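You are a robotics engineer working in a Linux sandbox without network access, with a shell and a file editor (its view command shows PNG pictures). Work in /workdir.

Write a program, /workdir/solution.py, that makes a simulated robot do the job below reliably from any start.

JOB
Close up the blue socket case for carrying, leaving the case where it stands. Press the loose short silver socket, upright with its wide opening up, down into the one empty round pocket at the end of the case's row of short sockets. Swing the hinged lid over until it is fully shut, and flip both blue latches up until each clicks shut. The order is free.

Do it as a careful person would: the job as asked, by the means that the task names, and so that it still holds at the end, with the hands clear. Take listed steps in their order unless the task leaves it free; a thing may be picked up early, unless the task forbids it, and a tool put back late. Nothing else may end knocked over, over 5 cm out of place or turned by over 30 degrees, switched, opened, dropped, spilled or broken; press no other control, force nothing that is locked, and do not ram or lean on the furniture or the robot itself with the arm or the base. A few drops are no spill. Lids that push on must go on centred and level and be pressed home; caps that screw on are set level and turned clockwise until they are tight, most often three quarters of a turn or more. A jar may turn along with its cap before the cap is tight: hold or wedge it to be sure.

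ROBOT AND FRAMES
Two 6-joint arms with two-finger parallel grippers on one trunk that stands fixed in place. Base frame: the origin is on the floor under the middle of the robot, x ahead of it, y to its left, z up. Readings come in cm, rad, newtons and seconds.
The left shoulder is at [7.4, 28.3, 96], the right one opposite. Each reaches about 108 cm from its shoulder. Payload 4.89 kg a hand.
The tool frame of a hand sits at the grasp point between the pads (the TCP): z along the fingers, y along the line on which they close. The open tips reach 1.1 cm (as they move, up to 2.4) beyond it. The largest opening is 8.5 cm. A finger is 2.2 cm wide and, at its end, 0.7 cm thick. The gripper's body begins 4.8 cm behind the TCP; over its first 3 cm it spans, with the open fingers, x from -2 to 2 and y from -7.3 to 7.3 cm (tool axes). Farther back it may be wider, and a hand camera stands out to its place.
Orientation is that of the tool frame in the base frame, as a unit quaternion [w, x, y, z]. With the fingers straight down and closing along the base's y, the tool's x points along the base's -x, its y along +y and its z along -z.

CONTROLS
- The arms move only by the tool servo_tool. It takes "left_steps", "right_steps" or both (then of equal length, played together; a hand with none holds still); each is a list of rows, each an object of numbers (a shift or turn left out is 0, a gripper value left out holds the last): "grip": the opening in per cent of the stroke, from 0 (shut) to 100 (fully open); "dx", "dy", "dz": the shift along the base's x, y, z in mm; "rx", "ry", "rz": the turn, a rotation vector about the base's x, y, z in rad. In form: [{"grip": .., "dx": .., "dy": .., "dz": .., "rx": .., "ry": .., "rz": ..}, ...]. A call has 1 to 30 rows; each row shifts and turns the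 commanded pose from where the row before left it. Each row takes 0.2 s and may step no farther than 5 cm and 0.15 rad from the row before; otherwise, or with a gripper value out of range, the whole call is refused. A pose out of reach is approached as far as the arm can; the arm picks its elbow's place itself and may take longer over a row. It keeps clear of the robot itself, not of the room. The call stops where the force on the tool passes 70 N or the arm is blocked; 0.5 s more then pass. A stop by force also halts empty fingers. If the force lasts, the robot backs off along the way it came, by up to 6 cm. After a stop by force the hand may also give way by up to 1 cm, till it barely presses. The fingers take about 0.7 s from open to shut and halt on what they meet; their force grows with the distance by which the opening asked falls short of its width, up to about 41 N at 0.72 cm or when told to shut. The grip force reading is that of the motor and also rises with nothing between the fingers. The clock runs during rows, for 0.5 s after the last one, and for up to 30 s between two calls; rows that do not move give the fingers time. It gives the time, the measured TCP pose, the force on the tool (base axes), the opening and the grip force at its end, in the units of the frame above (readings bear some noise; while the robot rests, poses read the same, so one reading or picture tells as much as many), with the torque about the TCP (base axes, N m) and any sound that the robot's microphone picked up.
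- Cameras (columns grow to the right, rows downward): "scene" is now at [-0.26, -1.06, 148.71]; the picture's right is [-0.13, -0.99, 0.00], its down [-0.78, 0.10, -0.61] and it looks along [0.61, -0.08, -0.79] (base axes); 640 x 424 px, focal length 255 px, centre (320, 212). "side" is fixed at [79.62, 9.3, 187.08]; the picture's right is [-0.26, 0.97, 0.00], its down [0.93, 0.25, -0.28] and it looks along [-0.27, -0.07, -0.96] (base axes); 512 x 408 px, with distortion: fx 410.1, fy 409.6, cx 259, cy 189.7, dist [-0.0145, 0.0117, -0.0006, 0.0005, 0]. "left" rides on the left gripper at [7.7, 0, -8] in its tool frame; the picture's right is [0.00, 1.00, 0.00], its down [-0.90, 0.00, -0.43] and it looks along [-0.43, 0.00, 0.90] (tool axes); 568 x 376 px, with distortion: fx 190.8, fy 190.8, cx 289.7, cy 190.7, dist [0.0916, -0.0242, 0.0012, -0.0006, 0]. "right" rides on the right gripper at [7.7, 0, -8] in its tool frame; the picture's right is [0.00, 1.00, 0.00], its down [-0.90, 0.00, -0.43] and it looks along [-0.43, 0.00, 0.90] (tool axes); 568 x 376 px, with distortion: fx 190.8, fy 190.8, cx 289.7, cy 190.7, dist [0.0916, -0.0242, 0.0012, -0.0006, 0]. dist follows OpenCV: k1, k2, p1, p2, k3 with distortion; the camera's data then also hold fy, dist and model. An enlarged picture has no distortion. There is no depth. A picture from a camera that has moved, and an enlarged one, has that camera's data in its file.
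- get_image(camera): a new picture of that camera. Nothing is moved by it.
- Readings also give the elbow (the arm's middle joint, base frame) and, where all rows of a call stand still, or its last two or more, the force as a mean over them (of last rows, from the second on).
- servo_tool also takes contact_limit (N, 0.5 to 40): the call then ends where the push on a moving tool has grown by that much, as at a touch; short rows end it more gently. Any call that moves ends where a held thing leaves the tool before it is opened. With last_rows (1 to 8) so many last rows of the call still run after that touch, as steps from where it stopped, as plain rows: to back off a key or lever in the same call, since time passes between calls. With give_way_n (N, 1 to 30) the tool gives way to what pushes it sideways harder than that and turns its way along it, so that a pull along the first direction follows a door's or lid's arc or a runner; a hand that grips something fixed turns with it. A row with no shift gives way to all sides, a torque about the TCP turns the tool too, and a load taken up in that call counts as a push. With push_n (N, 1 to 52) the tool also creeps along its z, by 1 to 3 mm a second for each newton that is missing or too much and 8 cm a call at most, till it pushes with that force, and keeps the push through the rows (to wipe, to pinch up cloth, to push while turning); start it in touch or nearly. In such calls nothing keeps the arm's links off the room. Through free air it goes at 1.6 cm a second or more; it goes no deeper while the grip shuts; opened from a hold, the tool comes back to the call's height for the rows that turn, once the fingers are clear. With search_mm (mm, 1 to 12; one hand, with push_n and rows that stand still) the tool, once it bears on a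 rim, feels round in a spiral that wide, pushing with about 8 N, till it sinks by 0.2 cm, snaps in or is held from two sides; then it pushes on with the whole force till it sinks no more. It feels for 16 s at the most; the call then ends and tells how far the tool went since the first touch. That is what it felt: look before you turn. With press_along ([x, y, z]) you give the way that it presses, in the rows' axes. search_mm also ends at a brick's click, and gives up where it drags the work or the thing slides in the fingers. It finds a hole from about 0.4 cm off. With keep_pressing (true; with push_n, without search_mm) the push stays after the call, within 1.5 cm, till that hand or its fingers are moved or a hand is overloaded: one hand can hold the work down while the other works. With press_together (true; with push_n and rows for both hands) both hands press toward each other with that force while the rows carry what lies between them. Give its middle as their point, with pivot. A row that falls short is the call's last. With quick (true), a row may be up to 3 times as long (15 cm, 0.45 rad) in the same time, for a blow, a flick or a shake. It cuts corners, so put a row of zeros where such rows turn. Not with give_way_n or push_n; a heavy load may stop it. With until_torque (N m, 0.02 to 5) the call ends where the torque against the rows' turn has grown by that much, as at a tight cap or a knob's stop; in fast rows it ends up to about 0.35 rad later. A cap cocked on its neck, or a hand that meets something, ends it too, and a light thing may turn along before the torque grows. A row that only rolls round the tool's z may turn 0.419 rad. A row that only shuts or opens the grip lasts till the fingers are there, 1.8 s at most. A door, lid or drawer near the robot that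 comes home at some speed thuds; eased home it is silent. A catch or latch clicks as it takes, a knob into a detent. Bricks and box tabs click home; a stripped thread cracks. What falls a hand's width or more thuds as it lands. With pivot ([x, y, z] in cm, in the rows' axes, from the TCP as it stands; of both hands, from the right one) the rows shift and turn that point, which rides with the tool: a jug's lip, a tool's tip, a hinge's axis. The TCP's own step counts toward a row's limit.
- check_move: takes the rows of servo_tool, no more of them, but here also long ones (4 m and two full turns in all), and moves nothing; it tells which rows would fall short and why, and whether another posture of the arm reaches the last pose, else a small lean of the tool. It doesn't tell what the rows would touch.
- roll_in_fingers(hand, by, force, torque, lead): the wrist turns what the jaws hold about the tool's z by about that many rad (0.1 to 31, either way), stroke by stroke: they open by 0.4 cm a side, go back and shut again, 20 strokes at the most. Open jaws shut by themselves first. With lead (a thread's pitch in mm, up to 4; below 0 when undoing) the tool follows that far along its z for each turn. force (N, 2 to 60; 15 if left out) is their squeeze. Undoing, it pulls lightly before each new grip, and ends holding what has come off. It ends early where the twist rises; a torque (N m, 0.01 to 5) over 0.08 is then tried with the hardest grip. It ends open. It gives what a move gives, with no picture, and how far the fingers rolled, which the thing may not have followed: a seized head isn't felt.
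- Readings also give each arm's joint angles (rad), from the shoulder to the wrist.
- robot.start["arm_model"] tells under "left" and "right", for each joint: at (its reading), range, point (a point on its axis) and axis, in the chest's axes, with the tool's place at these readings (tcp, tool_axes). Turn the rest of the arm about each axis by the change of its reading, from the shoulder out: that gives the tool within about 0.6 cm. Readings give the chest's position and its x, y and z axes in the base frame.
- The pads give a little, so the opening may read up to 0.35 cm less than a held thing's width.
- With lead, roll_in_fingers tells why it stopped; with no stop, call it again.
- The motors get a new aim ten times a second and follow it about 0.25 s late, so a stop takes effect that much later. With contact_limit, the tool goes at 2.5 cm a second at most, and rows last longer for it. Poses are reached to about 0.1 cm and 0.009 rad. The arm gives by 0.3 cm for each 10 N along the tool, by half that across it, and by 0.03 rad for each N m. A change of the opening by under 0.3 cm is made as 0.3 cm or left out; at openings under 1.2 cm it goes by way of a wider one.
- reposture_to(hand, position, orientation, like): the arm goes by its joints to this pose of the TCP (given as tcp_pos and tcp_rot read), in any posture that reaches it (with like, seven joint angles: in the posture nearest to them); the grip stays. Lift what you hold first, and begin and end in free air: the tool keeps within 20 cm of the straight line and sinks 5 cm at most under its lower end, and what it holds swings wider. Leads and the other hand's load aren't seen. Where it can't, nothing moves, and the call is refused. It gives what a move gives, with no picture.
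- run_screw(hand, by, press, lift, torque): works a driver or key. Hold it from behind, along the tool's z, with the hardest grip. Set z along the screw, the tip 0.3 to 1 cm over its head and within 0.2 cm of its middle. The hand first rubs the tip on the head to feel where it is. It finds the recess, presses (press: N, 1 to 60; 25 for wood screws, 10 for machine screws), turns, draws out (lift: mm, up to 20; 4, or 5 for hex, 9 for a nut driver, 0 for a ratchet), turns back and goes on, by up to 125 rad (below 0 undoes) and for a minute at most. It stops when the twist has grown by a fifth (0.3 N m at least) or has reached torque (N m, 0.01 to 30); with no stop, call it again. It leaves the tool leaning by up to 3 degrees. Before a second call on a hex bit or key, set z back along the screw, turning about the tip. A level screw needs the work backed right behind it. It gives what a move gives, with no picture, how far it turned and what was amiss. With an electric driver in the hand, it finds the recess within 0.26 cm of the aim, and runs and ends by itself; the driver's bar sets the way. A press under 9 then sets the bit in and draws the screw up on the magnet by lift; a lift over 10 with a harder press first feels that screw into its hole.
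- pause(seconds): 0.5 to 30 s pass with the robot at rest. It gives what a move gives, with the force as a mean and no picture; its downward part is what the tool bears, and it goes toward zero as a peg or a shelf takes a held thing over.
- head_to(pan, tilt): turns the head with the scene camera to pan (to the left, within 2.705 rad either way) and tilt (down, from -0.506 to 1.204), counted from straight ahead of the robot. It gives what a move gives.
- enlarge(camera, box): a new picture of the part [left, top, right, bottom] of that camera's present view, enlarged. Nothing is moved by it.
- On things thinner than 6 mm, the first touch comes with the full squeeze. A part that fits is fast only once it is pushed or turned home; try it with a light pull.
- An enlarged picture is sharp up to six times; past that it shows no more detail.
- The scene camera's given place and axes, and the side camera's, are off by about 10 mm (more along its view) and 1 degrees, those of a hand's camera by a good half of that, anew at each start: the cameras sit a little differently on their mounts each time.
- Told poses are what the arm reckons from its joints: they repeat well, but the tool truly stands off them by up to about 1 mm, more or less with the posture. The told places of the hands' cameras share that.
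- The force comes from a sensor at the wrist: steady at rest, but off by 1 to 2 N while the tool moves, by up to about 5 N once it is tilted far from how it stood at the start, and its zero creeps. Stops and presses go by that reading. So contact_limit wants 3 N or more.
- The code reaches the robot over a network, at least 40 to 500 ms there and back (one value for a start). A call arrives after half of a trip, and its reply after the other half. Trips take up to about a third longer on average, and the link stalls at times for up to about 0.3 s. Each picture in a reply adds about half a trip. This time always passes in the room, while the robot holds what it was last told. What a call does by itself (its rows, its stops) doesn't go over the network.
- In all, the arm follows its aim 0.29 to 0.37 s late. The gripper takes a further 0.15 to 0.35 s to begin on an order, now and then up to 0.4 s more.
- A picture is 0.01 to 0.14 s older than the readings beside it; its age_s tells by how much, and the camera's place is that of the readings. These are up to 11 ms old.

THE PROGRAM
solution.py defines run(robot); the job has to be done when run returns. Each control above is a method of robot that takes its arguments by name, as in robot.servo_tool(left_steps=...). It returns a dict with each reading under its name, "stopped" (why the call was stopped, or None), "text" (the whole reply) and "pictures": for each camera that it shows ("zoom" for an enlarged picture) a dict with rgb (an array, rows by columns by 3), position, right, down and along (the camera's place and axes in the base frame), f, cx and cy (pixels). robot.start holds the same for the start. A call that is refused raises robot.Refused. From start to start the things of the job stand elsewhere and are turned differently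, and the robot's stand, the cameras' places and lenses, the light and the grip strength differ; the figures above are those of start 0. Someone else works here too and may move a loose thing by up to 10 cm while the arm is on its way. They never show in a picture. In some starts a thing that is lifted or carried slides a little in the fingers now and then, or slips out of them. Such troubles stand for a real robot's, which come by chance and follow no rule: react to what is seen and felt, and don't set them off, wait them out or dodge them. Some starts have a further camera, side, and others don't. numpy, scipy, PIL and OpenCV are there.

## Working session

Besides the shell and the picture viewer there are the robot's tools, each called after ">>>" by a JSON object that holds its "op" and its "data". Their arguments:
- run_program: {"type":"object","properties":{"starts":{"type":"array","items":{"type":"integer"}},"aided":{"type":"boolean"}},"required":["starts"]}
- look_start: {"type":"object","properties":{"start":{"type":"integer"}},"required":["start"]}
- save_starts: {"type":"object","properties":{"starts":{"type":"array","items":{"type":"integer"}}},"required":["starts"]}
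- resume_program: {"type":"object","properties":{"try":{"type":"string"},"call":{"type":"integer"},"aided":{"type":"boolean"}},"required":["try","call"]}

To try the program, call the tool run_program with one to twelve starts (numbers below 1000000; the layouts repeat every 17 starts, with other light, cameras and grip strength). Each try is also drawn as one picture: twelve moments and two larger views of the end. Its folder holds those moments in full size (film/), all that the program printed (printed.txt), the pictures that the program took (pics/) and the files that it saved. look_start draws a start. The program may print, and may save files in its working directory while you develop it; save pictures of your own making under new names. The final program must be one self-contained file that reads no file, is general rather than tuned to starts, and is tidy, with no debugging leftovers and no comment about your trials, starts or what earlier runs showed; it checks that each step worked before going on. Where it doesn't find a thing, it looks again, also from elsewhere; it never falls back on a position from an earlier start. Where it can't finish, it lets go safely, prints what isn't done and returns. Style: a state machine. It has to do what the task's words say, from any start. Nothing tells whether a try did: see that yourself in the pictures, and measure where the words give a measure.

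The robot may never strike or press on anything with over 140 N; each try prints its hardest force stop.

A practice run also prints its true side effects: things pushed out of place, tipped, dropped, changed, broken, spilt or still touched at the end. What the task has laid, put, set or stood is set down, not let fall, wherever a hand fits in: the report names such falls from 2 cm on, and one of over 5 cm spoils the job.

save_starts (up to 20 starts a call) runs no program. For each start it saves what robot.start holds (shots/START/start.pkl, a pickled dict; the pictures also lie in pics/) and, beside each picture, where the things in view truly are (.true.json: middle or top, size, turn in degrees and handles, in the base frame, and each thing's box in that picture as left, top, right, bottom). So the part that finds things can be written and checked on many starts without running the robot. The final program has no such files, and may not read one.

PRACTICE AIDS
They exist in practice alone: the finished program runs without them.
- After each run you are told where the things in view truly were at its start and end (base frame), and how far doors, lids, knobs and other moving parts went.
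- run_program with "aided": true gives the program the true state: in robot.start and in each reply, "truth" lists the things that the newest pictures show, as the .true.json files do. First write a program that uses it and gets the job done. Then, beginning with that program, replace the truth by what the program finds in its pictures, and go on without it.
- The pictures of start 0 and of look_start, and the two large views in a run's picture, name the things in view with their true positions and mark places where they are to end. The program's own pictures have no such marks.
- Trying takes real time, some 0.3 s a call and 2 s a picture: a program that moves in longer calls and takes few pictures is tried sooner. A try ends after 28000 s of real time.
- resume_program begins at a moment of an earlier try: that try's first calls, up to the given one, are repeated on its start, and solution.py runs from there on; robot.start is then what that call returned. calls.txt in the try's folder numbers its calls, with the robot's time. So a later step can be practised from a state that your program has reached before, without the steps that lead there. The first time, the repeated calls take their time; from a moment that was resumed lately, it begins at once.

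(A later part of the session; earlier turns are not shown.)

View /workdir/pics/m0.png

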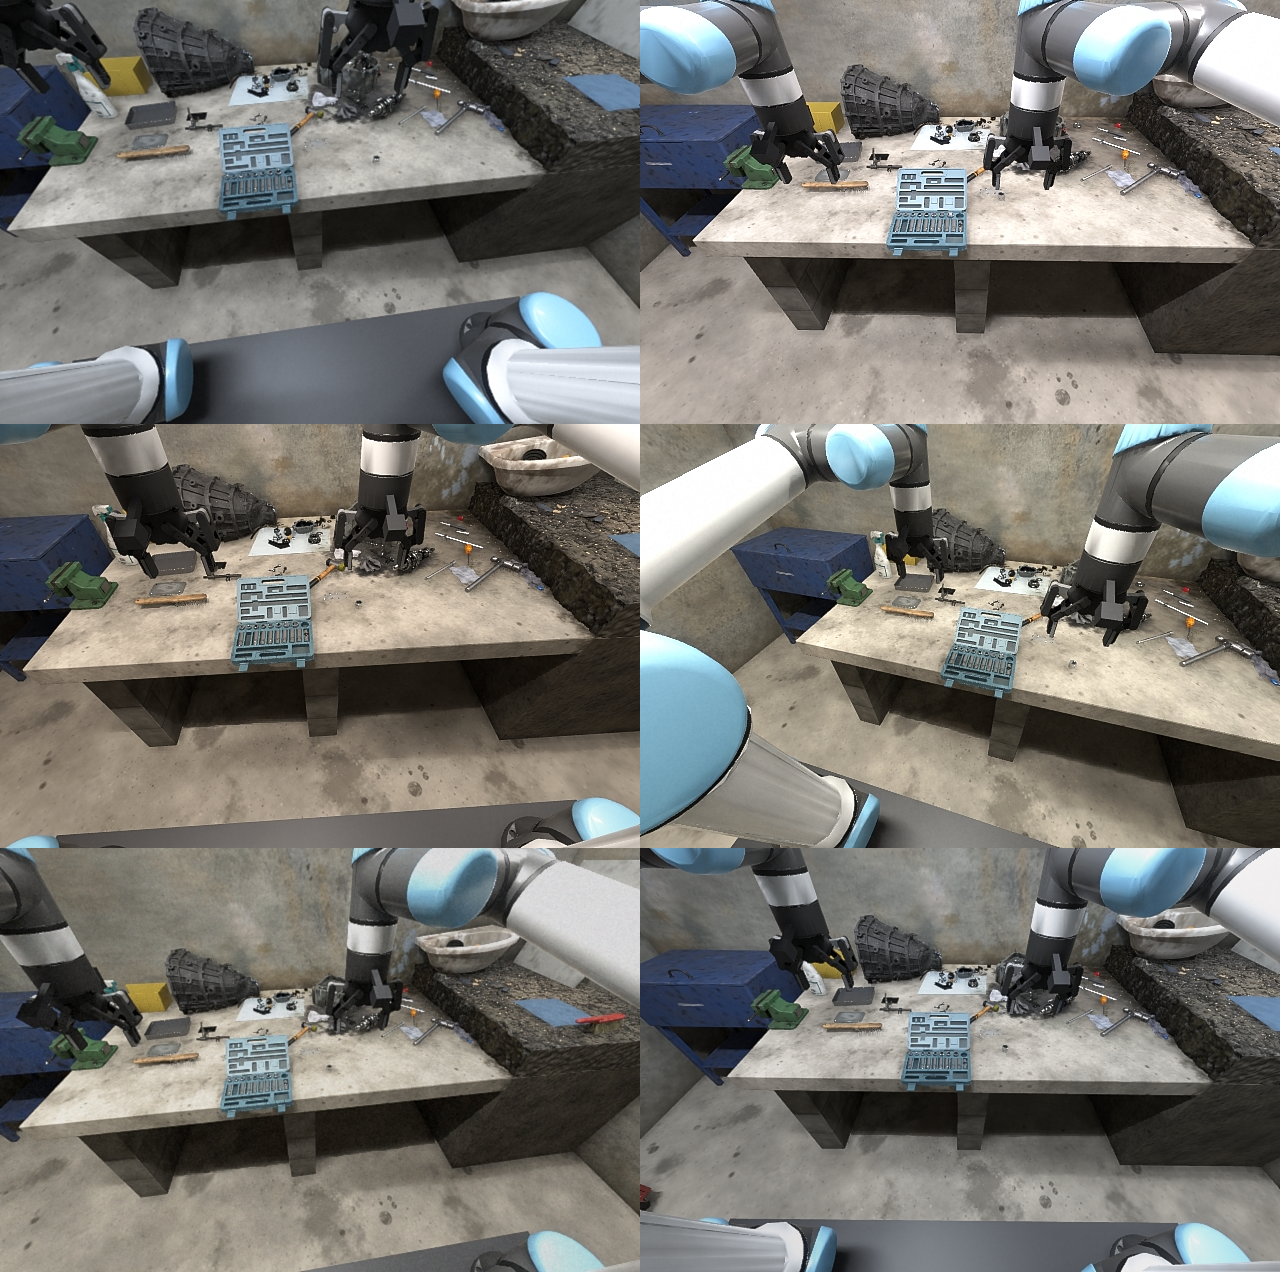

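View /workdir/pics/m1.png

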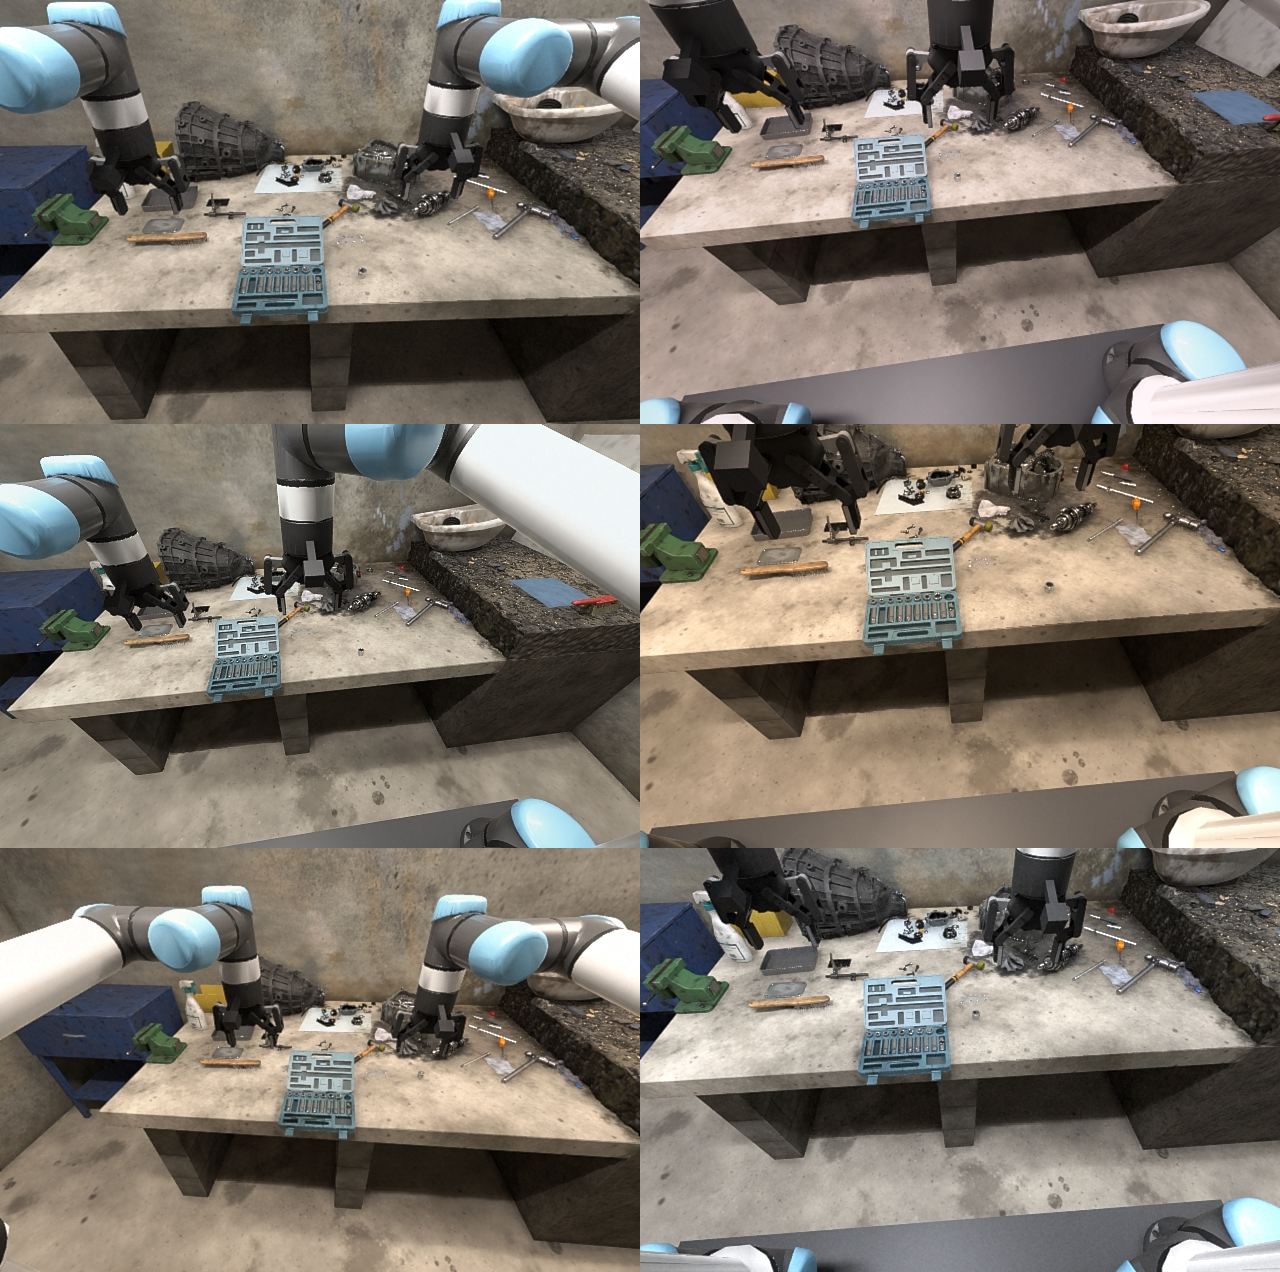

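View /workdir/pics/m2.png

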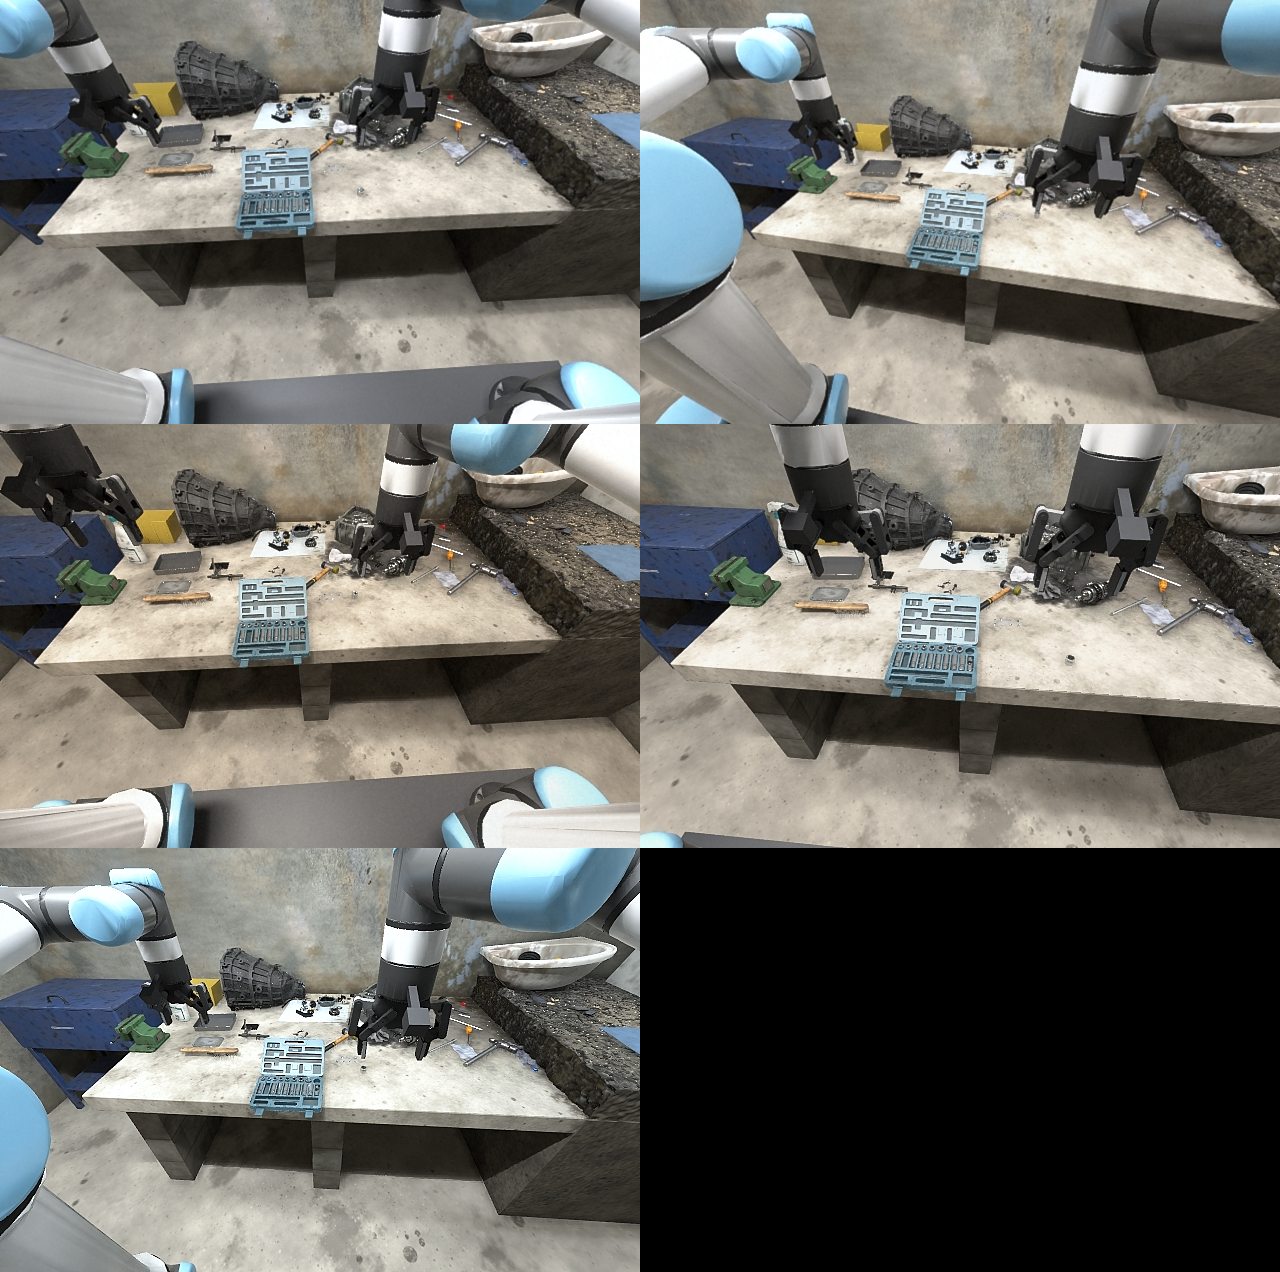

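```bash
cd /workdir; cat > lib.py <<'E'
import numpy as np, pickle, time
from scipy.spatial.transform import Rotation as Rot
DOWN=np.diag([-1.,1.,-1.])
def rz(a): return Rot.from_rotvec([0,0,a]).as_matrix()
def ry(a): return Rot.from_rotvec([0,a,0]).as_matrix()
def rx(a): return Rot.from_rotvec([a,0,0]).as_matrix()
class B:
    def __init__(s,robot):
        s.r=robot; s.last=dict(robot.start); s.n=0
    def upd(s,o):
        s.last.update(o); return o
    def pose(s,h):
        q=s.last[h+'_tcp_rot']; return np.array(s.last[h+'_tcp_pos']),Rot.from_quat([q[1],q[2],q[3],q[0]]).as_matrix()
    def rows(s,h,p,R=None,grip=None,step=4.0,turn=0.12):
        p0,R0=s.pose(h)
        if R is None: R=R0
        d=np.array(p,float)-p0; w=Rot.from_matrix(R@R0.T).as_rotvec()
        n=int(max(1,np.ceil(np.linalg.norm(d)/step),np.ceil(np.linalg.norm(w)/turn)))
        row=dict(dx=d[0]*10/n,dy=d[1]*10/n,dz=d[2]*10/n,rx=w[0]/n,ry=w[1]/n,rz=w[2]/n)
        if grip is not None: row['grip']=grip
        return [dict(row) for _ in range(n)]
    def servo(s,h,rows,**k):
        o=s.upd(s.r.servo_tool(**{h+'_steps':rows},**k))
        print(h,'t',o['time_s'],o[h+'_tcp_pos'],o[h+'_tcp_rot'],'F',o[h+'_contact_force'],'T',o[h+'_wrist_torque'],'op',o[h+'_opening'],o[h+'_finger_force'],'stop',o['stopped'],list(o.get('pictures',{})),{a:b for a,b in o.items() if 'sound' in a})
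        return o
    def go(s,h,p,R=None,grip=None,step=4.0,turn=0.12,**k):
        rows=s.rows(h,p,R,grip,step,turn)
        while rows:
            o=s.servo(h,rows[:30],**k); rows=rows[30:]
            if o['stopped']: break
        return o
    def snap(s,cam,name,box=None):
        o=s.upd(s.r.get_image(camera=cam) if box is None else s.r.enlarge(camera=cam,box=list(box)))
        pic=o['pictures'][cam if box is None else 'zoom']
        pickle.dump(dict(pic=pic,read={k:v for k,v in s.last.items() if k not in('pictures','arm_model')}),open(name+'.pkl','wb'))
        return pic
def truth(robot): return {t['name']:t for t in robot.start['truth']}
E
cat lib.py > solution.py; cat >> solution.py <<'E'
def run(robot):
    b=B(robot)
    print(type(robot.start['truth']), robot.start['truth'])
    h='right'
    o=b.go(h,[64,8,104],DOWN); print(o['text']); print(o.keys())
    b.snap(h,'a0'); 
    p=b.snap(h,'a1',[140,40,440,240]); print({k:v for k,v in p.items() if k!='rgb'},p['rgb'].shape)
    o=b.go(h,[70.6,2.4,92],DOWN)
    b.snap(h,'a2'); p=b.snap(h,'a3',[230,130,350,230]); print({k:v for k,v in p.items() if k!='rgb'},p['rgb'].shape)
    o=b.go(h,[52,4,90],DOWN)
    b.snap(h,'a4'); b.snap(h,'a5',[200,150,380,290])
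    o=b.go(h,[60,-10,100],DOWN)
    o=b.go(h,[73.7,-32.2,90],DOWN)
    b.snap(h,'a6'); b.snap(h,'a7',[240,140,340,240])
    o=b.go(h,[66,-8,92],rz(np.pi/2)@DOWN)
    b.snap(h,'a8'); b.snap(h,'a9',[100,100,480,376])
    b.snap('scene','b0',[200,110,320,230])
E
```

```text
(no output)
```

>>> {"op": "run_program", "data": {"starts": [0], "aided": true}}

```text
start 0: the program ran to its end; ended at 15 s after 17 calls; force stops 0; side effects: none; picture: runs/002_start0/film.png
truly, at the start (base frame, cm): 19 mm socket middle [73.7, -32.2, 79.3], turned -90.0 degrees; 19 mm socket pocket top [70.6, 2.4, 78.6], turned -47.0 degrees; socket case lid middle [81.3, 13.2, 84.0], turned to 147.7 degrees (shut 0.0, open 181.0); left case latch middle [53.4, 22.0, 79.4], turned to 80.8 degrees (shut 0.0, open 85.0); right case latch middle [53.5, 4.0, 79.4], turned to 80.8 degrees (shut 0.0, open 85.0)
truly, at the end (base frame, cm): 19 mm socket middle [73.7, -32.2, 79.3], turned -90.0 degrees; 19 mm socket pocket top [70.6, 2.4, 78.6], turned -47.0 degrees; socket case lid middle [81.3, 13.2, 84.0], turned to 147.7 degrees (shut 0.0, open 181.0); left case latch middle [53.4, 22.0, 79.4], turned to 80.8 degrees (shut 0.0, open 85.0); right case latch middle [53.5, 4.0, 79.4], turned to 80.8 degrees (shut 0.0, open 85.0); universal joint middle [65.4, 2.1, 79.6], turned -89.0 degrees; 15 mm deep socket middle [65.5, 4.5, 79.8], turned -89.0 degrees; 17 mm socket middle [70.6, 5.8, 79.9], turned -89.0 degrees; 14 mm deep socket middle [65.4, 6.8, 79.7], turned -89.0 degrees; 14 mm socket middle [70.6, 8.9, 79.9], turned -89.0 degrees; 13 mm deep socket middle [65.5, 9.5, 79.6], turned -91.0 degrees; 12 mm deep socket middle [65.5, 11.8, 79.6], turned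 -90.0 degrees; 13 mm socket middle [70.5, 11.7, 79.9], turned -89.0 degrees; socket case middle [64.2, 13.1, 79.3], turned -89.0 degrees; swarf chip middle [87.0, -5.7, 78.3], turned 0.0 degrees; swarf chip middle [87.1, -8.7, 78.3], turned -50.0 degrees
truly, parts that move: socket case lid turns from 0 (shut) to 181 (open) degrees: 147.7 at the start, 147.7 to 147.7 on the way, 147.7 at the end; left case latch turns from 0 (shut) to 85 (open) degrees: 80.8 at the start, 80.8 to 80.8 on the way, 80.8 at the end; right case latch turns from 0 (shut) to 85 (open) degrees: 80.8 at the start, 80.8 to 80.8 on the way, 80.8 at the end; fourth gear turns from 0 (shut) to 360 (open) degrees: 0.5 at the start, 0.5 to 0.5 on the way, 0.5 at the end; synchro sleeve slides from -5 (shut) to 5 (open) mm: 0.1 at the start, 0.1 to 0.1 on the way, 0.1 at the end; third gear turns from 0 (shut) to 360 (open) degrees: 0.3 at the start, 0.3 to 0.3 on the way, 0.3 at the end
] op 8.51 0.0 stop None [] {}
time_s: 2.9
left_tcp_pos: [45.62, 32.6, 127.83]
left_tcp_rot: [0.0, 0.0, 1.0, 0.0]
left_contact_force: [-0.2, -0.6, 0.3]
left_wrist_torque: [0.13, -0.05, -0.01]
left_opening: 8.51
left_finger_force: 0.0
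left_joint angles: [-0.101, -0.19, 0.0, 1.388, 1.197, 1.571, -0.101]
left_elbow: [-1.88, 40.49, 137.7]
right_tcp_pos: [64.0, 8.03, 103.99]
right_tcp_rot: [-0.001, 0.0, 1.0, -0.001]
right_contact_force: [-0.1, -0.1, 0.1]
right_wrist_torque: [0.02, -0.01, -0.01]
right_opening: 8.51
right_finger_force: 0.0
right_joint angles: [0.536, 0.668, 0.0, 0.932, 1.597, 1.571, 0.536]
right_elbow: [28.3, -28.01, 129.38]
right joints allow a turn about the tool's z of: [2.443, -3.491]
chest position: [-0.02, 0.01, 96.0]
chest axes: [[1.0, 0.0001, 0.0001], [-0.0001, 1.0, 0.0], [-0.0001, 0.0, 1.0]]
head pan, tilt: [-0.127, 0.913]
dict_keys(['stopped', 'text', 'time_s', 'left_tcp_pos', 'left_tcp_rot', 'left_contact_force', 'left_wrist_torque', 'left_opening', 'left_finger_force', 'left_joint angles', 'left_elbow', 'right_tcp_pos', 'right_tcp_rot', 'right_contact_force', 'right_wrist_torque', 'right_opening', 'right_finger_force', 'right_joint angles', 'right_elbow', "right joints allow a turn about the tool's z of", 'chest position', 'chest axes', 'head pan, tilt', 'truth', 'pictures'])
{'position': array([ 56.27,   7.98, 111.99]), 'right': array([-5.e-04,  1.e+00, -6.e-04]), 'down': array([9.028e-01, 7.000e-04, 4.299e-01]), 'along': array([ 4.299e-01, -4.000e-04, -9.028e-01]), 'f': 371.0, 'cx': 283.0, 'cy': 281.2, 'age_s': 0.022} (377, 568, 3)
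right t 4.6 [70.64, 2.32, 91.98] [-0.001, 0.0, 1.0, 0.001] F [0.7, 0.4, 0.4] T [-0.06, 0.13, 0.01] op 8.51 0.1 stop None [] {}
{'position': array([ 62.92,   2.28, 100.  ]), 'right': array([1.e-04, 1.e+00, 5.e-04]), 'down': array([ 9.025e-01, -3.000e-04,  4.307e-01]), 'along': array([ 4.307e-01,  4.000e-04, -9.025e-01]), 'f': 723.0, 'cx': 282.6, 'cy': 228.1, 'age_s': 0.041} (377, 568, 3)
right t 6.6 [51.98, 4.04, 89.93] [0.003, 0.001, 1.0, 0.0] F [0.8, -0.3, -0.5] T [0.05, 0.11, 0.01] op 8.51 0.2 stop None [] {}
right t 8.5 [59.99, -9.99, 100.01] [-0.003, 0.0, 1.0, 0.001] F [0.0, 0.5, -0.4] T [-0.07, 0.01, -0.01] op 8.51 0.1 stop None [] {}
right t 10.6 [73.72, -32.2, 89.97] [-0.001, -0.001, 1.0, 0.001] F [-0.6, 0.3, -0.1] T [-0.05, -0.06, 0.01] op 8.51 0.1 stop None [] {}
right t 14.4 [65.92, -7.98, 92.09] [-0.003, 0.707, -0.707, 0.001] F [0.7, 0.2, -0.5] T [-0.02, 0.09, -0.01] op 8.51 0.1 stop None [] {}
```

```bash
cd /workdir; ls -R runs/002_start0 | head -70; cat runs/002_start0/calls.txt; head -c 1500 runs/002_start0/printed.txt
```

```text
runs/002_start0:
a0.pkl
a1.pkl
a2.pkl
a3.pkl
a4.pkl
a5.pkl
a6.pkl
a7.pkl
a8.pkl
a9.pkl
b0.pkl
calls.txt
film
film.png
pics
printed.txt
solution.py

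runs/002_start0/film:
00_0s.png
01_0s.png
02_7s.png
03_7s.png
04_7s.png
05_7s.png
06_14s.png
07_14s.png
08_14s.png
09_14s.png
10_15s.png
11_15s.png

runs/002_start0/pics:
000_left.json
000_left.png
000_right.json
000_right.png
000_scene.json
000_scene.png
000_side.json
000_side.png
002_right.json
002_right.png
003_zoom.json
003_zoom.png
005_right.json
005_right.png
006_zoom.json
006_zoom.png
009_right.json
009_right.png
010_zoom.json
010_zoom.png
013_right.json
013_right.png
014_zoom.json
014_zoom.png
017_right.json
017_right.png
018_zoom.json
018_zoom.png
019_zoom.json
019_zoom.png
1 2.9 s servo_tool
2 3.0 s get_image
3 3.1 s enlarge
4 4.6 s servo_tool
5 4.7 s get_image
6 4.8 s enlarge
7 6.6 s servo_tool
8 6.7 s get_image
9 6.8 s enlarge
10 8.5 s servo_tool
11 10.6 s servo_tool
12 10.7 s get_image
13 10.8 s enlarge
14 14.4 s servo_tool
15 14.4 s get_image
16 14.6 s enlarge
17 14.7 s enlarge
<class 'list'> [{'name': '19 mm socket', 'centre': [73.7, -32.2, 79.3], 'size': [2.7, 2.7, 2.6], 'yaw': -90.0, 'tilt': 0, 'foot_top_z': [78.0, 80.6]}, {'name': '19 mm socket pocket', 'top': [70.6, 2.4, 78.6], 'size': [2.9, 2.9], 'yaw': -47.0}, {'name': 'socket case lid', 'centre': [81.3, 13.2, 84.0], 'handles': [[87.9, 13.4, 88.4]], 'moves': 'turns', 'axis': [-0.01, 1.0, 0.0], 'pivot': [72.9, 13.2, 80.8], 'now': 147.7, 'shut_open': [0.0, 181.0]}, {'name': 'left case latch', 'centre': [53.4, 22.0, 79.4], 'handles': [[52.2, 22.0, 79.5]], 'moves': 'turns', 'axis': [0.01, -1.0, 0.0], 'pivot': [55.2, 22.0, 79.2], 'now': 80.8, 'shut_open': [0.0, 85.0]}, {'name': 'right case latch', 'centre': [53.5, 4.0, 79.4], 'handles': [[52.4, 4.0, 79.5]], 'moves': 'turns', 'axis': [0.01, -1.0, 0.0], 'pivot': [55.4, 4.0, 79.2], 'now': 80.8, 'shut_open': [0.0, 85.0]}]
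right t 2.9 [64.0, 8.03, 103.99] [-0.001, 0.0, 1.0, -0.001] F [-0.1, -0.1, 0.1] T [0.02, -0.01, -0.01] op 8.51 0.0 stop None [] {}
time_s: 2.9
left_tcp_pos: [45.62, 32.6, 127.83]
left_tcp_rot: [0.0, 0.0, 1.0, 0.0]
left_contact_force: [-0.2, -0.6, 0.3]
left_wrist_torque: [0.13, -0.05, -0.01]
left_opening: 8.51
left_finger_force: 0.0
left_joint angles: [-0.101, -0.19, 0.0, 1.388, 1.197, 1.571, -0.101]
left_elbow: [-1.88, 40.49, 137.7]
right_tcp_pos: [64.0, 8.03, 103.99]
right_tcp_rot: [-0.001, 0.0, 1.0, -0.001]
right_contact_force: [-0.1, -0.1, 0.1]
right_wrist_torque: [0.02, -0.01, -0.01]
right_opening: 8.51
right_finger_force: 0.0
ri
```

```bash
cd /workdir; cat > mont.py <<'E'
import sys
from PIL import Image
out=sys.argv[1]; cols=int(sys.argv[2]); ims=[Image.open(f).convert('RGB') for f in sys.argv[3:]]
w=max(i.width for i in ims); h=max(i.height for i in ims)
W=Image.new('RGB',(w*cols,h*((len(ims)+cols-1)//cols)))
for j,im in enumerate(ims): W.paste(im,((j%cols)*w,(j//cols)*h))
W.save(out)
E
cd runs/002_start0/pics; python3 ../../../mont.py /workdir/pics/a.png 2 002_right.png 003_zoom.png 005_right.png 006_zoom.png 009_right.png 010_zoom.png; python3 ../../../mont.py /workdir/pics/b.png 2 013_right.png 014_zoom.png 017_right.png 018_zoom.png 019_zoom.png
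```

```text
(no output)
```

View /workdir/pics/a.png

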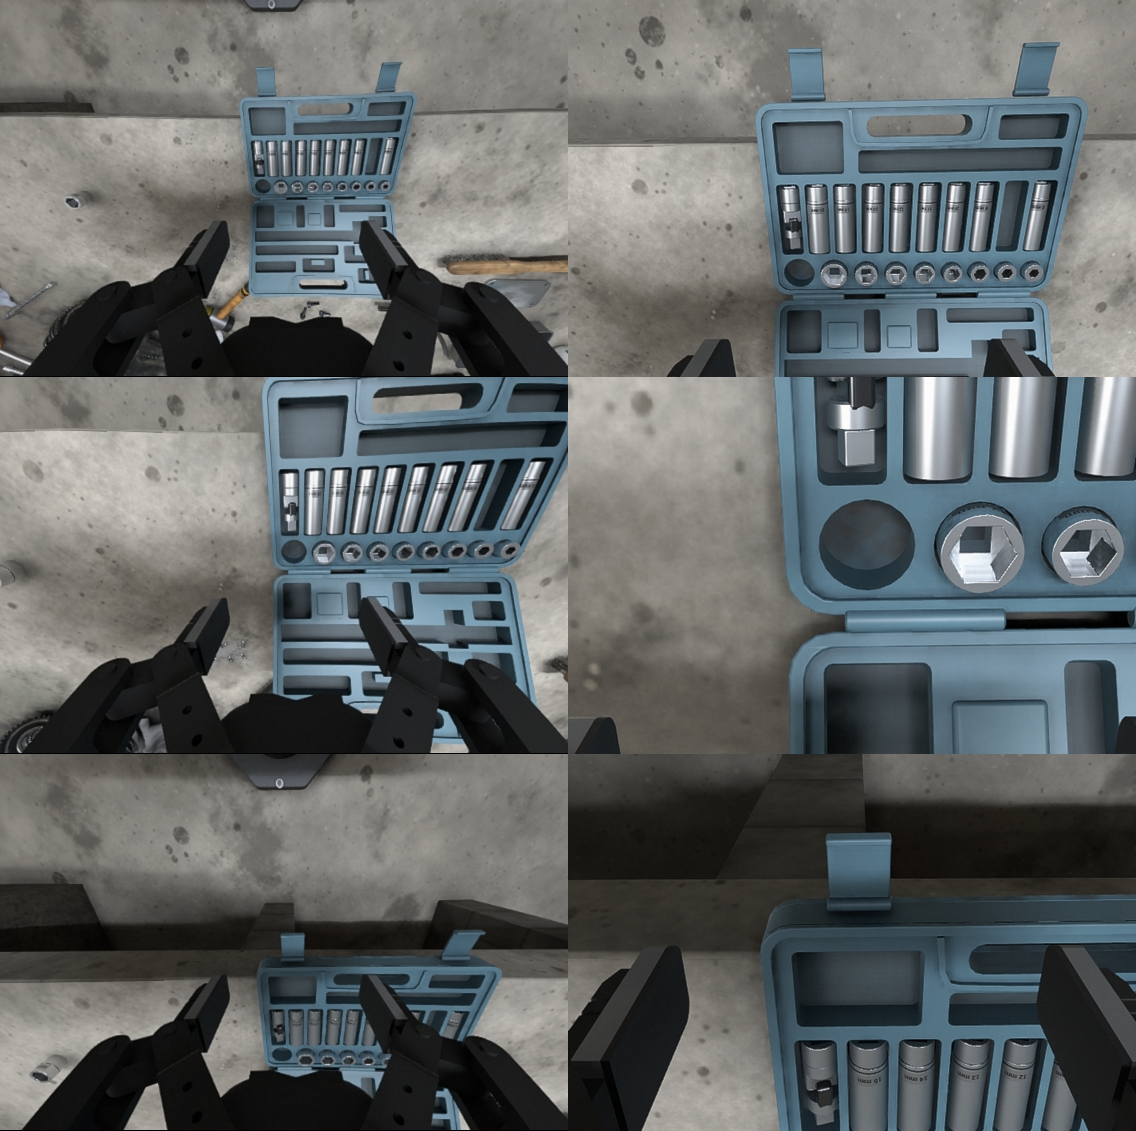

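View /workdir/pics/b.png

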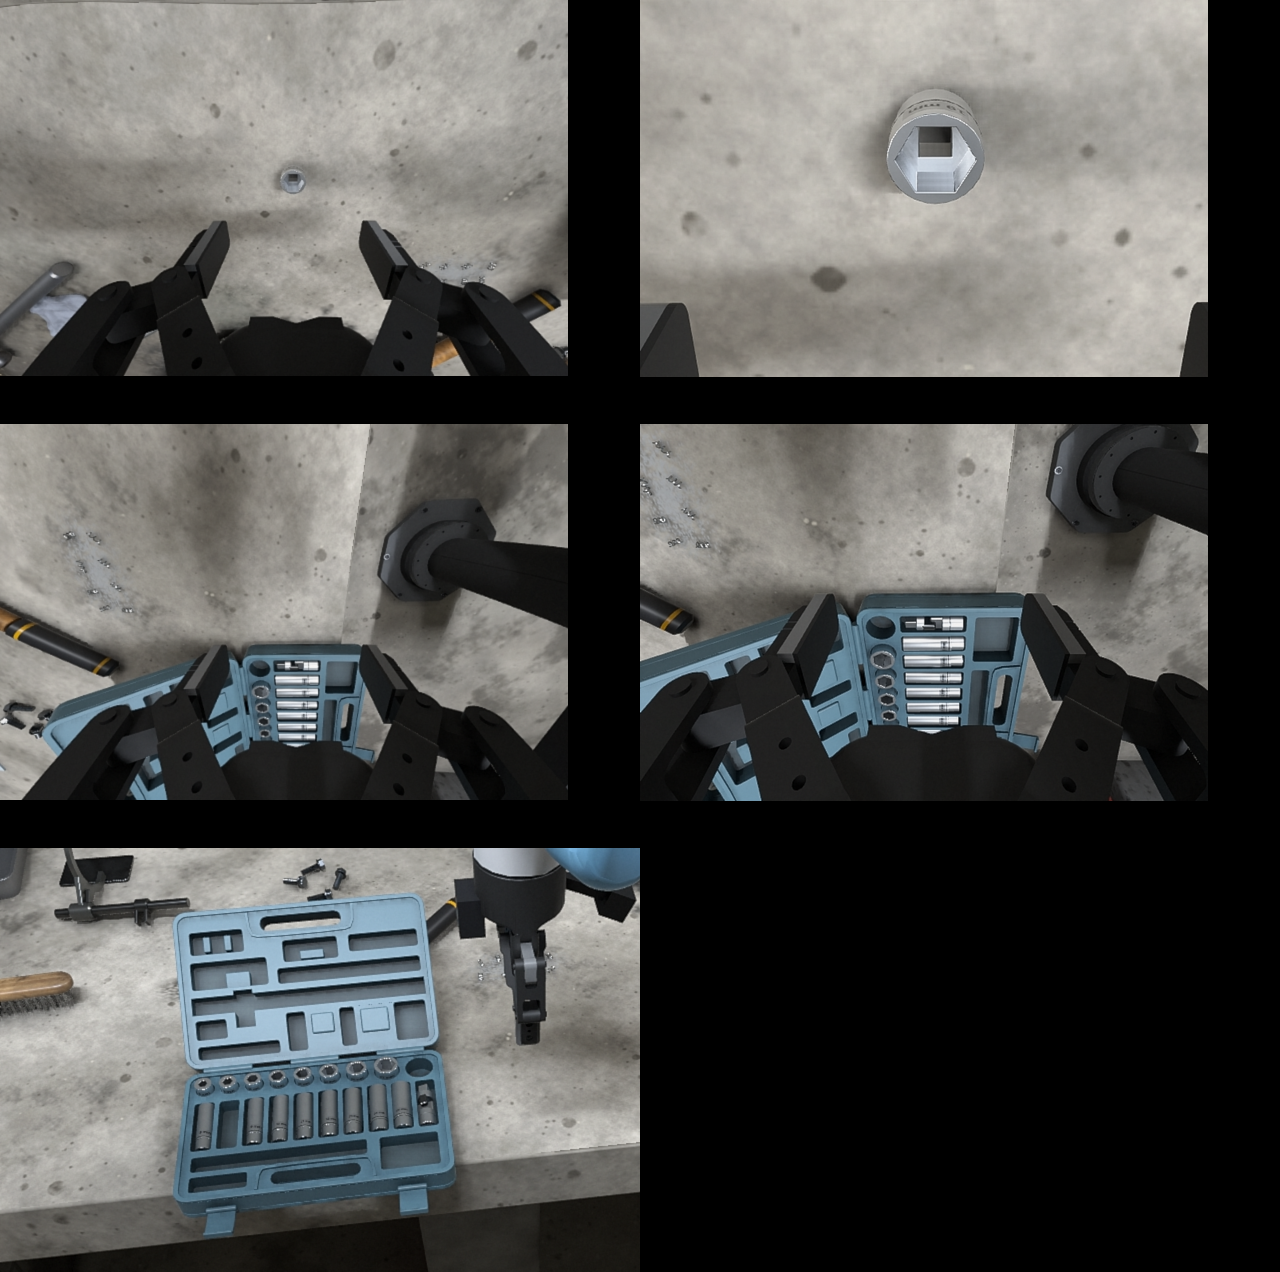

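```bash
cd /workdir; cat >> lib.py <<'E'
def show(o,names=('19 mm socket','socket case','socket case lid','left case latch','right case latch')):
    for t in o.get('truth',[]):
        if t['name'] in names: print('   T',{k:v for k,v in t.items() if k in('name','centre','yaw','tilt','now','pivot','size')})
def extra(o):
    ks=('time_s','left_','right_','chest','head','left j','right j')
    for l in o['text'].split('\n'):
        if not l.startswith(ks): print('   >>',l)
_sv=B.servo
def _servo(s,h,rows,**k):
    o=_sv(s,h,rows,**k); extra(o); return o
B.servo=_servo
def look_at(b,p,size,name,cam='scene'):
    c=b.r.start['pictures'][cam] if cam=='scene' else b.snap(cam,name+'w')
    d=np.array(p)-c['position']; z=d@c['along']; u=c['cx']+c['f']*(d@c['right'])/z; v=c['cy']+c['f']*(d@c['down'])/z; r=c['f']*size/2/z
    pic=b.snap(cam,name,[int(u-r),int(v-r*.66),int(u+r),int(v+r*.66)]); show(b.last); return pic
E
cat lib.py > solution.py; cat >> solution.py <<'E'
def run(robot):
    b=B(robot); T=truth(robot); h='right'
    S=np.array(T['19 mm socket']['centre']); P=np.array(T['19 mm socket pocket']['top'])
    b.go('left',[62,30,104],rx(-0.5)@rz(-np.pi/2)@DOWN)
    b.go(h,[S[0]-8,S[1],84],DOWN,grip=0)
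    for g in (0,32,60):
        b.go(h,[S[0]-8,S[1],81.2],DOWN,grip=g); b.servo(h,[{}]*3)
        b.servo(h,[dict(dz=-1)]*20,contact_limit=4); b.servo(h,[{}]*3)
    b.go(h,[S[0]-8,S[1],86],DOWN,grip=60)
    b.go(h,[S[0],S[1],86],DOWN); b.go(h,[S[0],S[1],81.9],DOWN,step=2)
    b.servo(h,[dict(grip=0)]); b.servo(h,[{}]*2)
    b.snap(h,'g0'); b.snap(h,'g1',[220,180,360,280]); show(b.last)
    b.go(h,[S[0],S[1],86.5],DOWN,step=2)
    b.go(h,[P[0],P[1],86.5],DOWN,step=3)
    b.go(h,[P[0],P[1],85.4],DOWN)
    b.snap(h,'g2',[220,170,360,270]); show(b.last)
    look_at(b,P+[0,0,3],16,'s0')
    for i in range(9):
        o=b.servo(h,[dict(dz=-1)]*2,contact_limit=12)
        if o['stopped']: break
    look_at(b,P+[0,0,3],16,'s1')
    b.snap(h,'g3',[220,170,360,270]); show(b.last)
    b.servo(h,[dict(grip=45)]); b.snap(h,'g4',[220,170,360,270]); show(b.last)
    b.go(h,[P[0],P[1],86],DOWN,step=2); b.servo(h,[dict(grip=15)])
    b.snap(h,'g5',[220,170,360,270]); show(b.last)
    b.servo(h,[dict(dz=-2)]*15,contact_limit=4)
    for i in range(10):
        o=b.servo(h,[dict(dz=-1)]*2,contact_limit=25)
        if o['right_contact_force'][2]>30: break
    b.go(h,[P[0],P[1],90],DOWN,grip=100)
    b.snap(h,'g6',[220,150,360,250]); show(b.last)
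E
```

```text
(no output)
```

>>> {"op": "run_program", "data": {"starts": [0], "aided": true}}

```text
start 0: the program ran to its end; ended at 69 s after 53 calls; force stops 0; side effects: none; picture: runs/003_start0/film.png
truly, at the start (base frame, cm): 19 mm socket middle [73.7, -32.2, 79.3], turned -90.0 degrees; 19 mm socket pocket top [70.6, 2.4, 78.6], turned -47.0 degrees; socket case lid middle [81.3, 13.2, 84.0], turned to 147.7 degrees (shut 0.0, open 181.0); left case latch middle [53.4, 22.0, 79.4], turned to 80.8 degrees (shut 0.0, open 85.0); right case latch middle [53.5, 4.0, 79.4], turned to 80.8 degrees (shut 0.0, open 85.0)
truly, at the end (base frame, cm): 19 mm socket middle [70.6, 2.4, 79.9], turned -90.0 degrees; 19 mm socket pocket top [70.7, 2.4, 78.6], turned -47.0 degrees; socket case lid middle [81.3, 13.2, 84.0], turned to 147.7 degrees (shut 0.0, open 181.0); left case latch middle [53.4, 22.0, 79.4], turned to 80.8 degrees (shut 0.0, open 85.0); right case latch middle [53.6, 4.0, 79.4], turned to 80.8 degrees (shut 0.0, open 85.0); 17 mm socket middle [70.6, 5.8, 79.9], turned -89.0 degrees; universal joint middle [65.5, 2.1, 79.6], turned -89.0 degrees; 15 mm deep socket middle [65.5, 4.5, 79.8], turned -89.0 degrees; 14 mm socket middle [70.6, 8.9, 79.9], turned -89.0 degrees; 14 mm deep socket middle [65.5, 6.8, 79.7], turned -89.0 degrees; 13 mm deep socket middle [65.5, 9.5, 79.6], turned -91.0 degrees; 13 mm socket middle [70.5, 11.7, 79.9], turned -89.0 degrees; 12 mm deep socket middle [65.5, 11.8, 79.7], turned -90.0 degrees; 12 mm socket middle [70.5, 14.4, 79.9], turned -89.0 degrees; 11 mm deep socket middle [65.4, 14.3, 79.7], turned -89.0 degrees; socket case middle [64.2, 13.1, 79.3], turned -89.0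 degrees
truly, parts that move: socket case lid turns from 0 (shut) to 181 (open) degrees: 147.7 at the start, 147.7 to 147.7 on the way, 147.7 at the end; left case latch turns from 0 (shut) to 85 (open) degrees: 80.8 at the start, 80.8 to 80.8 on the way, 80.8 at the end; right case latch turns from 0 (shut) to 85 (open) degrees: 80.8 at the start, 80.8 to 80.8 on the way, 80.8 at the end
': [81.3, 13.2, 84.0], 'pivot': [72.9, 13.2, 80.8], 'now': 147.7}
   T {'name': 'left case latch', 'centre': [53.4, 22.0, 79.4], 'pivot': [55.2, 22.0, 79.2], 'now': 80.8}
   T {'name': 'right case latch', 'centre': [53.5, 4.0, 79.4], 'pivot': [55.4, 4.0, 79.2], 'now': 80.8}
   T {'name': 'socket case', 'centre': [64.2, 13.1, 79.3], 'size': [26.6, 17.0, 2.6], 'yaw': -89.0, 'tilt': 0}
right t 58.2 [70.59, 2.4, 83.6] [0.0, 0.0, 1.0, 0.0] F [0.6, -0.5, 1.2] T [0.09, 0.1, 0.01] op 1.23 0.2 stop stopped in row 14 (right hand): the force on the tool changed by as much as was asked; the commanded pose now lies on the row's line, as far along as the tool got [] {}
   >> stopped in row 14 (right hand): the force on the tool changed by as much as was asked; the commanded pose now lies on the row's line, as far along as the tool got
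right t 59.3 [70.59, 2.4, 83.59] [0.001, 0.0, 1.0, 0.0] F [-0.5, -1.0, 4.4] T [0.08, 0.07, 0.0] op 1.23 0.0 stop None [] {}
right t 60.4 [70.59, 2.4, 83.59] [0.001, 0.0, 1.0, 0.0] F [-1.1, -1.5, 8.2] T [0.07, 0.12, 0.0] op 1.23 0.1 stop None [] {}
right t 61.5 [70.59, 2.4, 83.59] [0.001, 0.0, 1.0, 0.0] F [-2.0, -2.0, 11.7] T [0.04, 0.17, -0.01] op 1.23 0.1 stop None [] {}
right t 62.6 [70.6, 2.41, 83.58] [0.001, 0.0, 1.0, 0.0] F [-2.8, -2.4, 15.9] T [0.0, 0.2, 0.0] op 1.23 0.3 stop None [] {}
right t 63.7 [70.6, 2.42, 83.58] [0.002, 0.0, 1.0, 0.0] F [-3.9, -3.1, 19.8] T [0.02, 0.22, 0.0] op 1.23 0.7 stop None [] {}
right t 64.8 [70.61, 2.43, 83.57] [0.002, 0.0, 1.0, 0.0] F [-4.7, -3.5, 24.1] T [-0.02, 0.28, 0.0] op 1.27 1.4 stop None [] {}
right t 65.8 [70.62, 2.44, 83.57] [0.002, 0.0, 1.0, 0.0] F [-5.7, -4.0, 27.5] T [-0.05, 0.25, 0.0] op 1.27 2.0 stop None [] {}
right t 66.9 [70.61, 2.48, 83.57] [0.004, 0.001, 1.0, 0.0] F [-3.7, -4.2, 31.0] T [-0.1, 0.31, 0.0] op 1.27 1.9 stop None [] {}
right t 68.6 [70.54, 2.38, 88.4] [-0.007, 0.0, 1.0, -0.003] F [0.3, 0.0, -0.6] T [0.02, 0.05, 0.0] op 8.51 0.0 stop None [] {}
   T {'name': '19 mm socket', 'centre': [70.6, 2.4, 79.9], 'size': [2.7, 2.7, 2.6], 'yaw': -90.0, 'tilt': 0}
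   T {'name': 'socket case lid', 'centre': [81.3, 13.2, 84.0], 'pivot': [72.9, 13.2, 80.8], 'now': 147.7}
   T {'name': 'left case latch', 'centre': [53.4, 22.0, 79.4], 'pivot': [55.2, 22.0, 79.2], 'now': 80.8}
   T {'name': 'right case latch', 'centre': [53.6, 4.0, 79.4], 'pivot': [55.4, 4.0, 79.2], 'now': 80.8}
   T {'name': 'socket case', 'centre': [64.2, 13.1, 79.3], 'size': [26.6, 17.0, 2.6], 'yaw': -89.0, 'tilt': 0}
```

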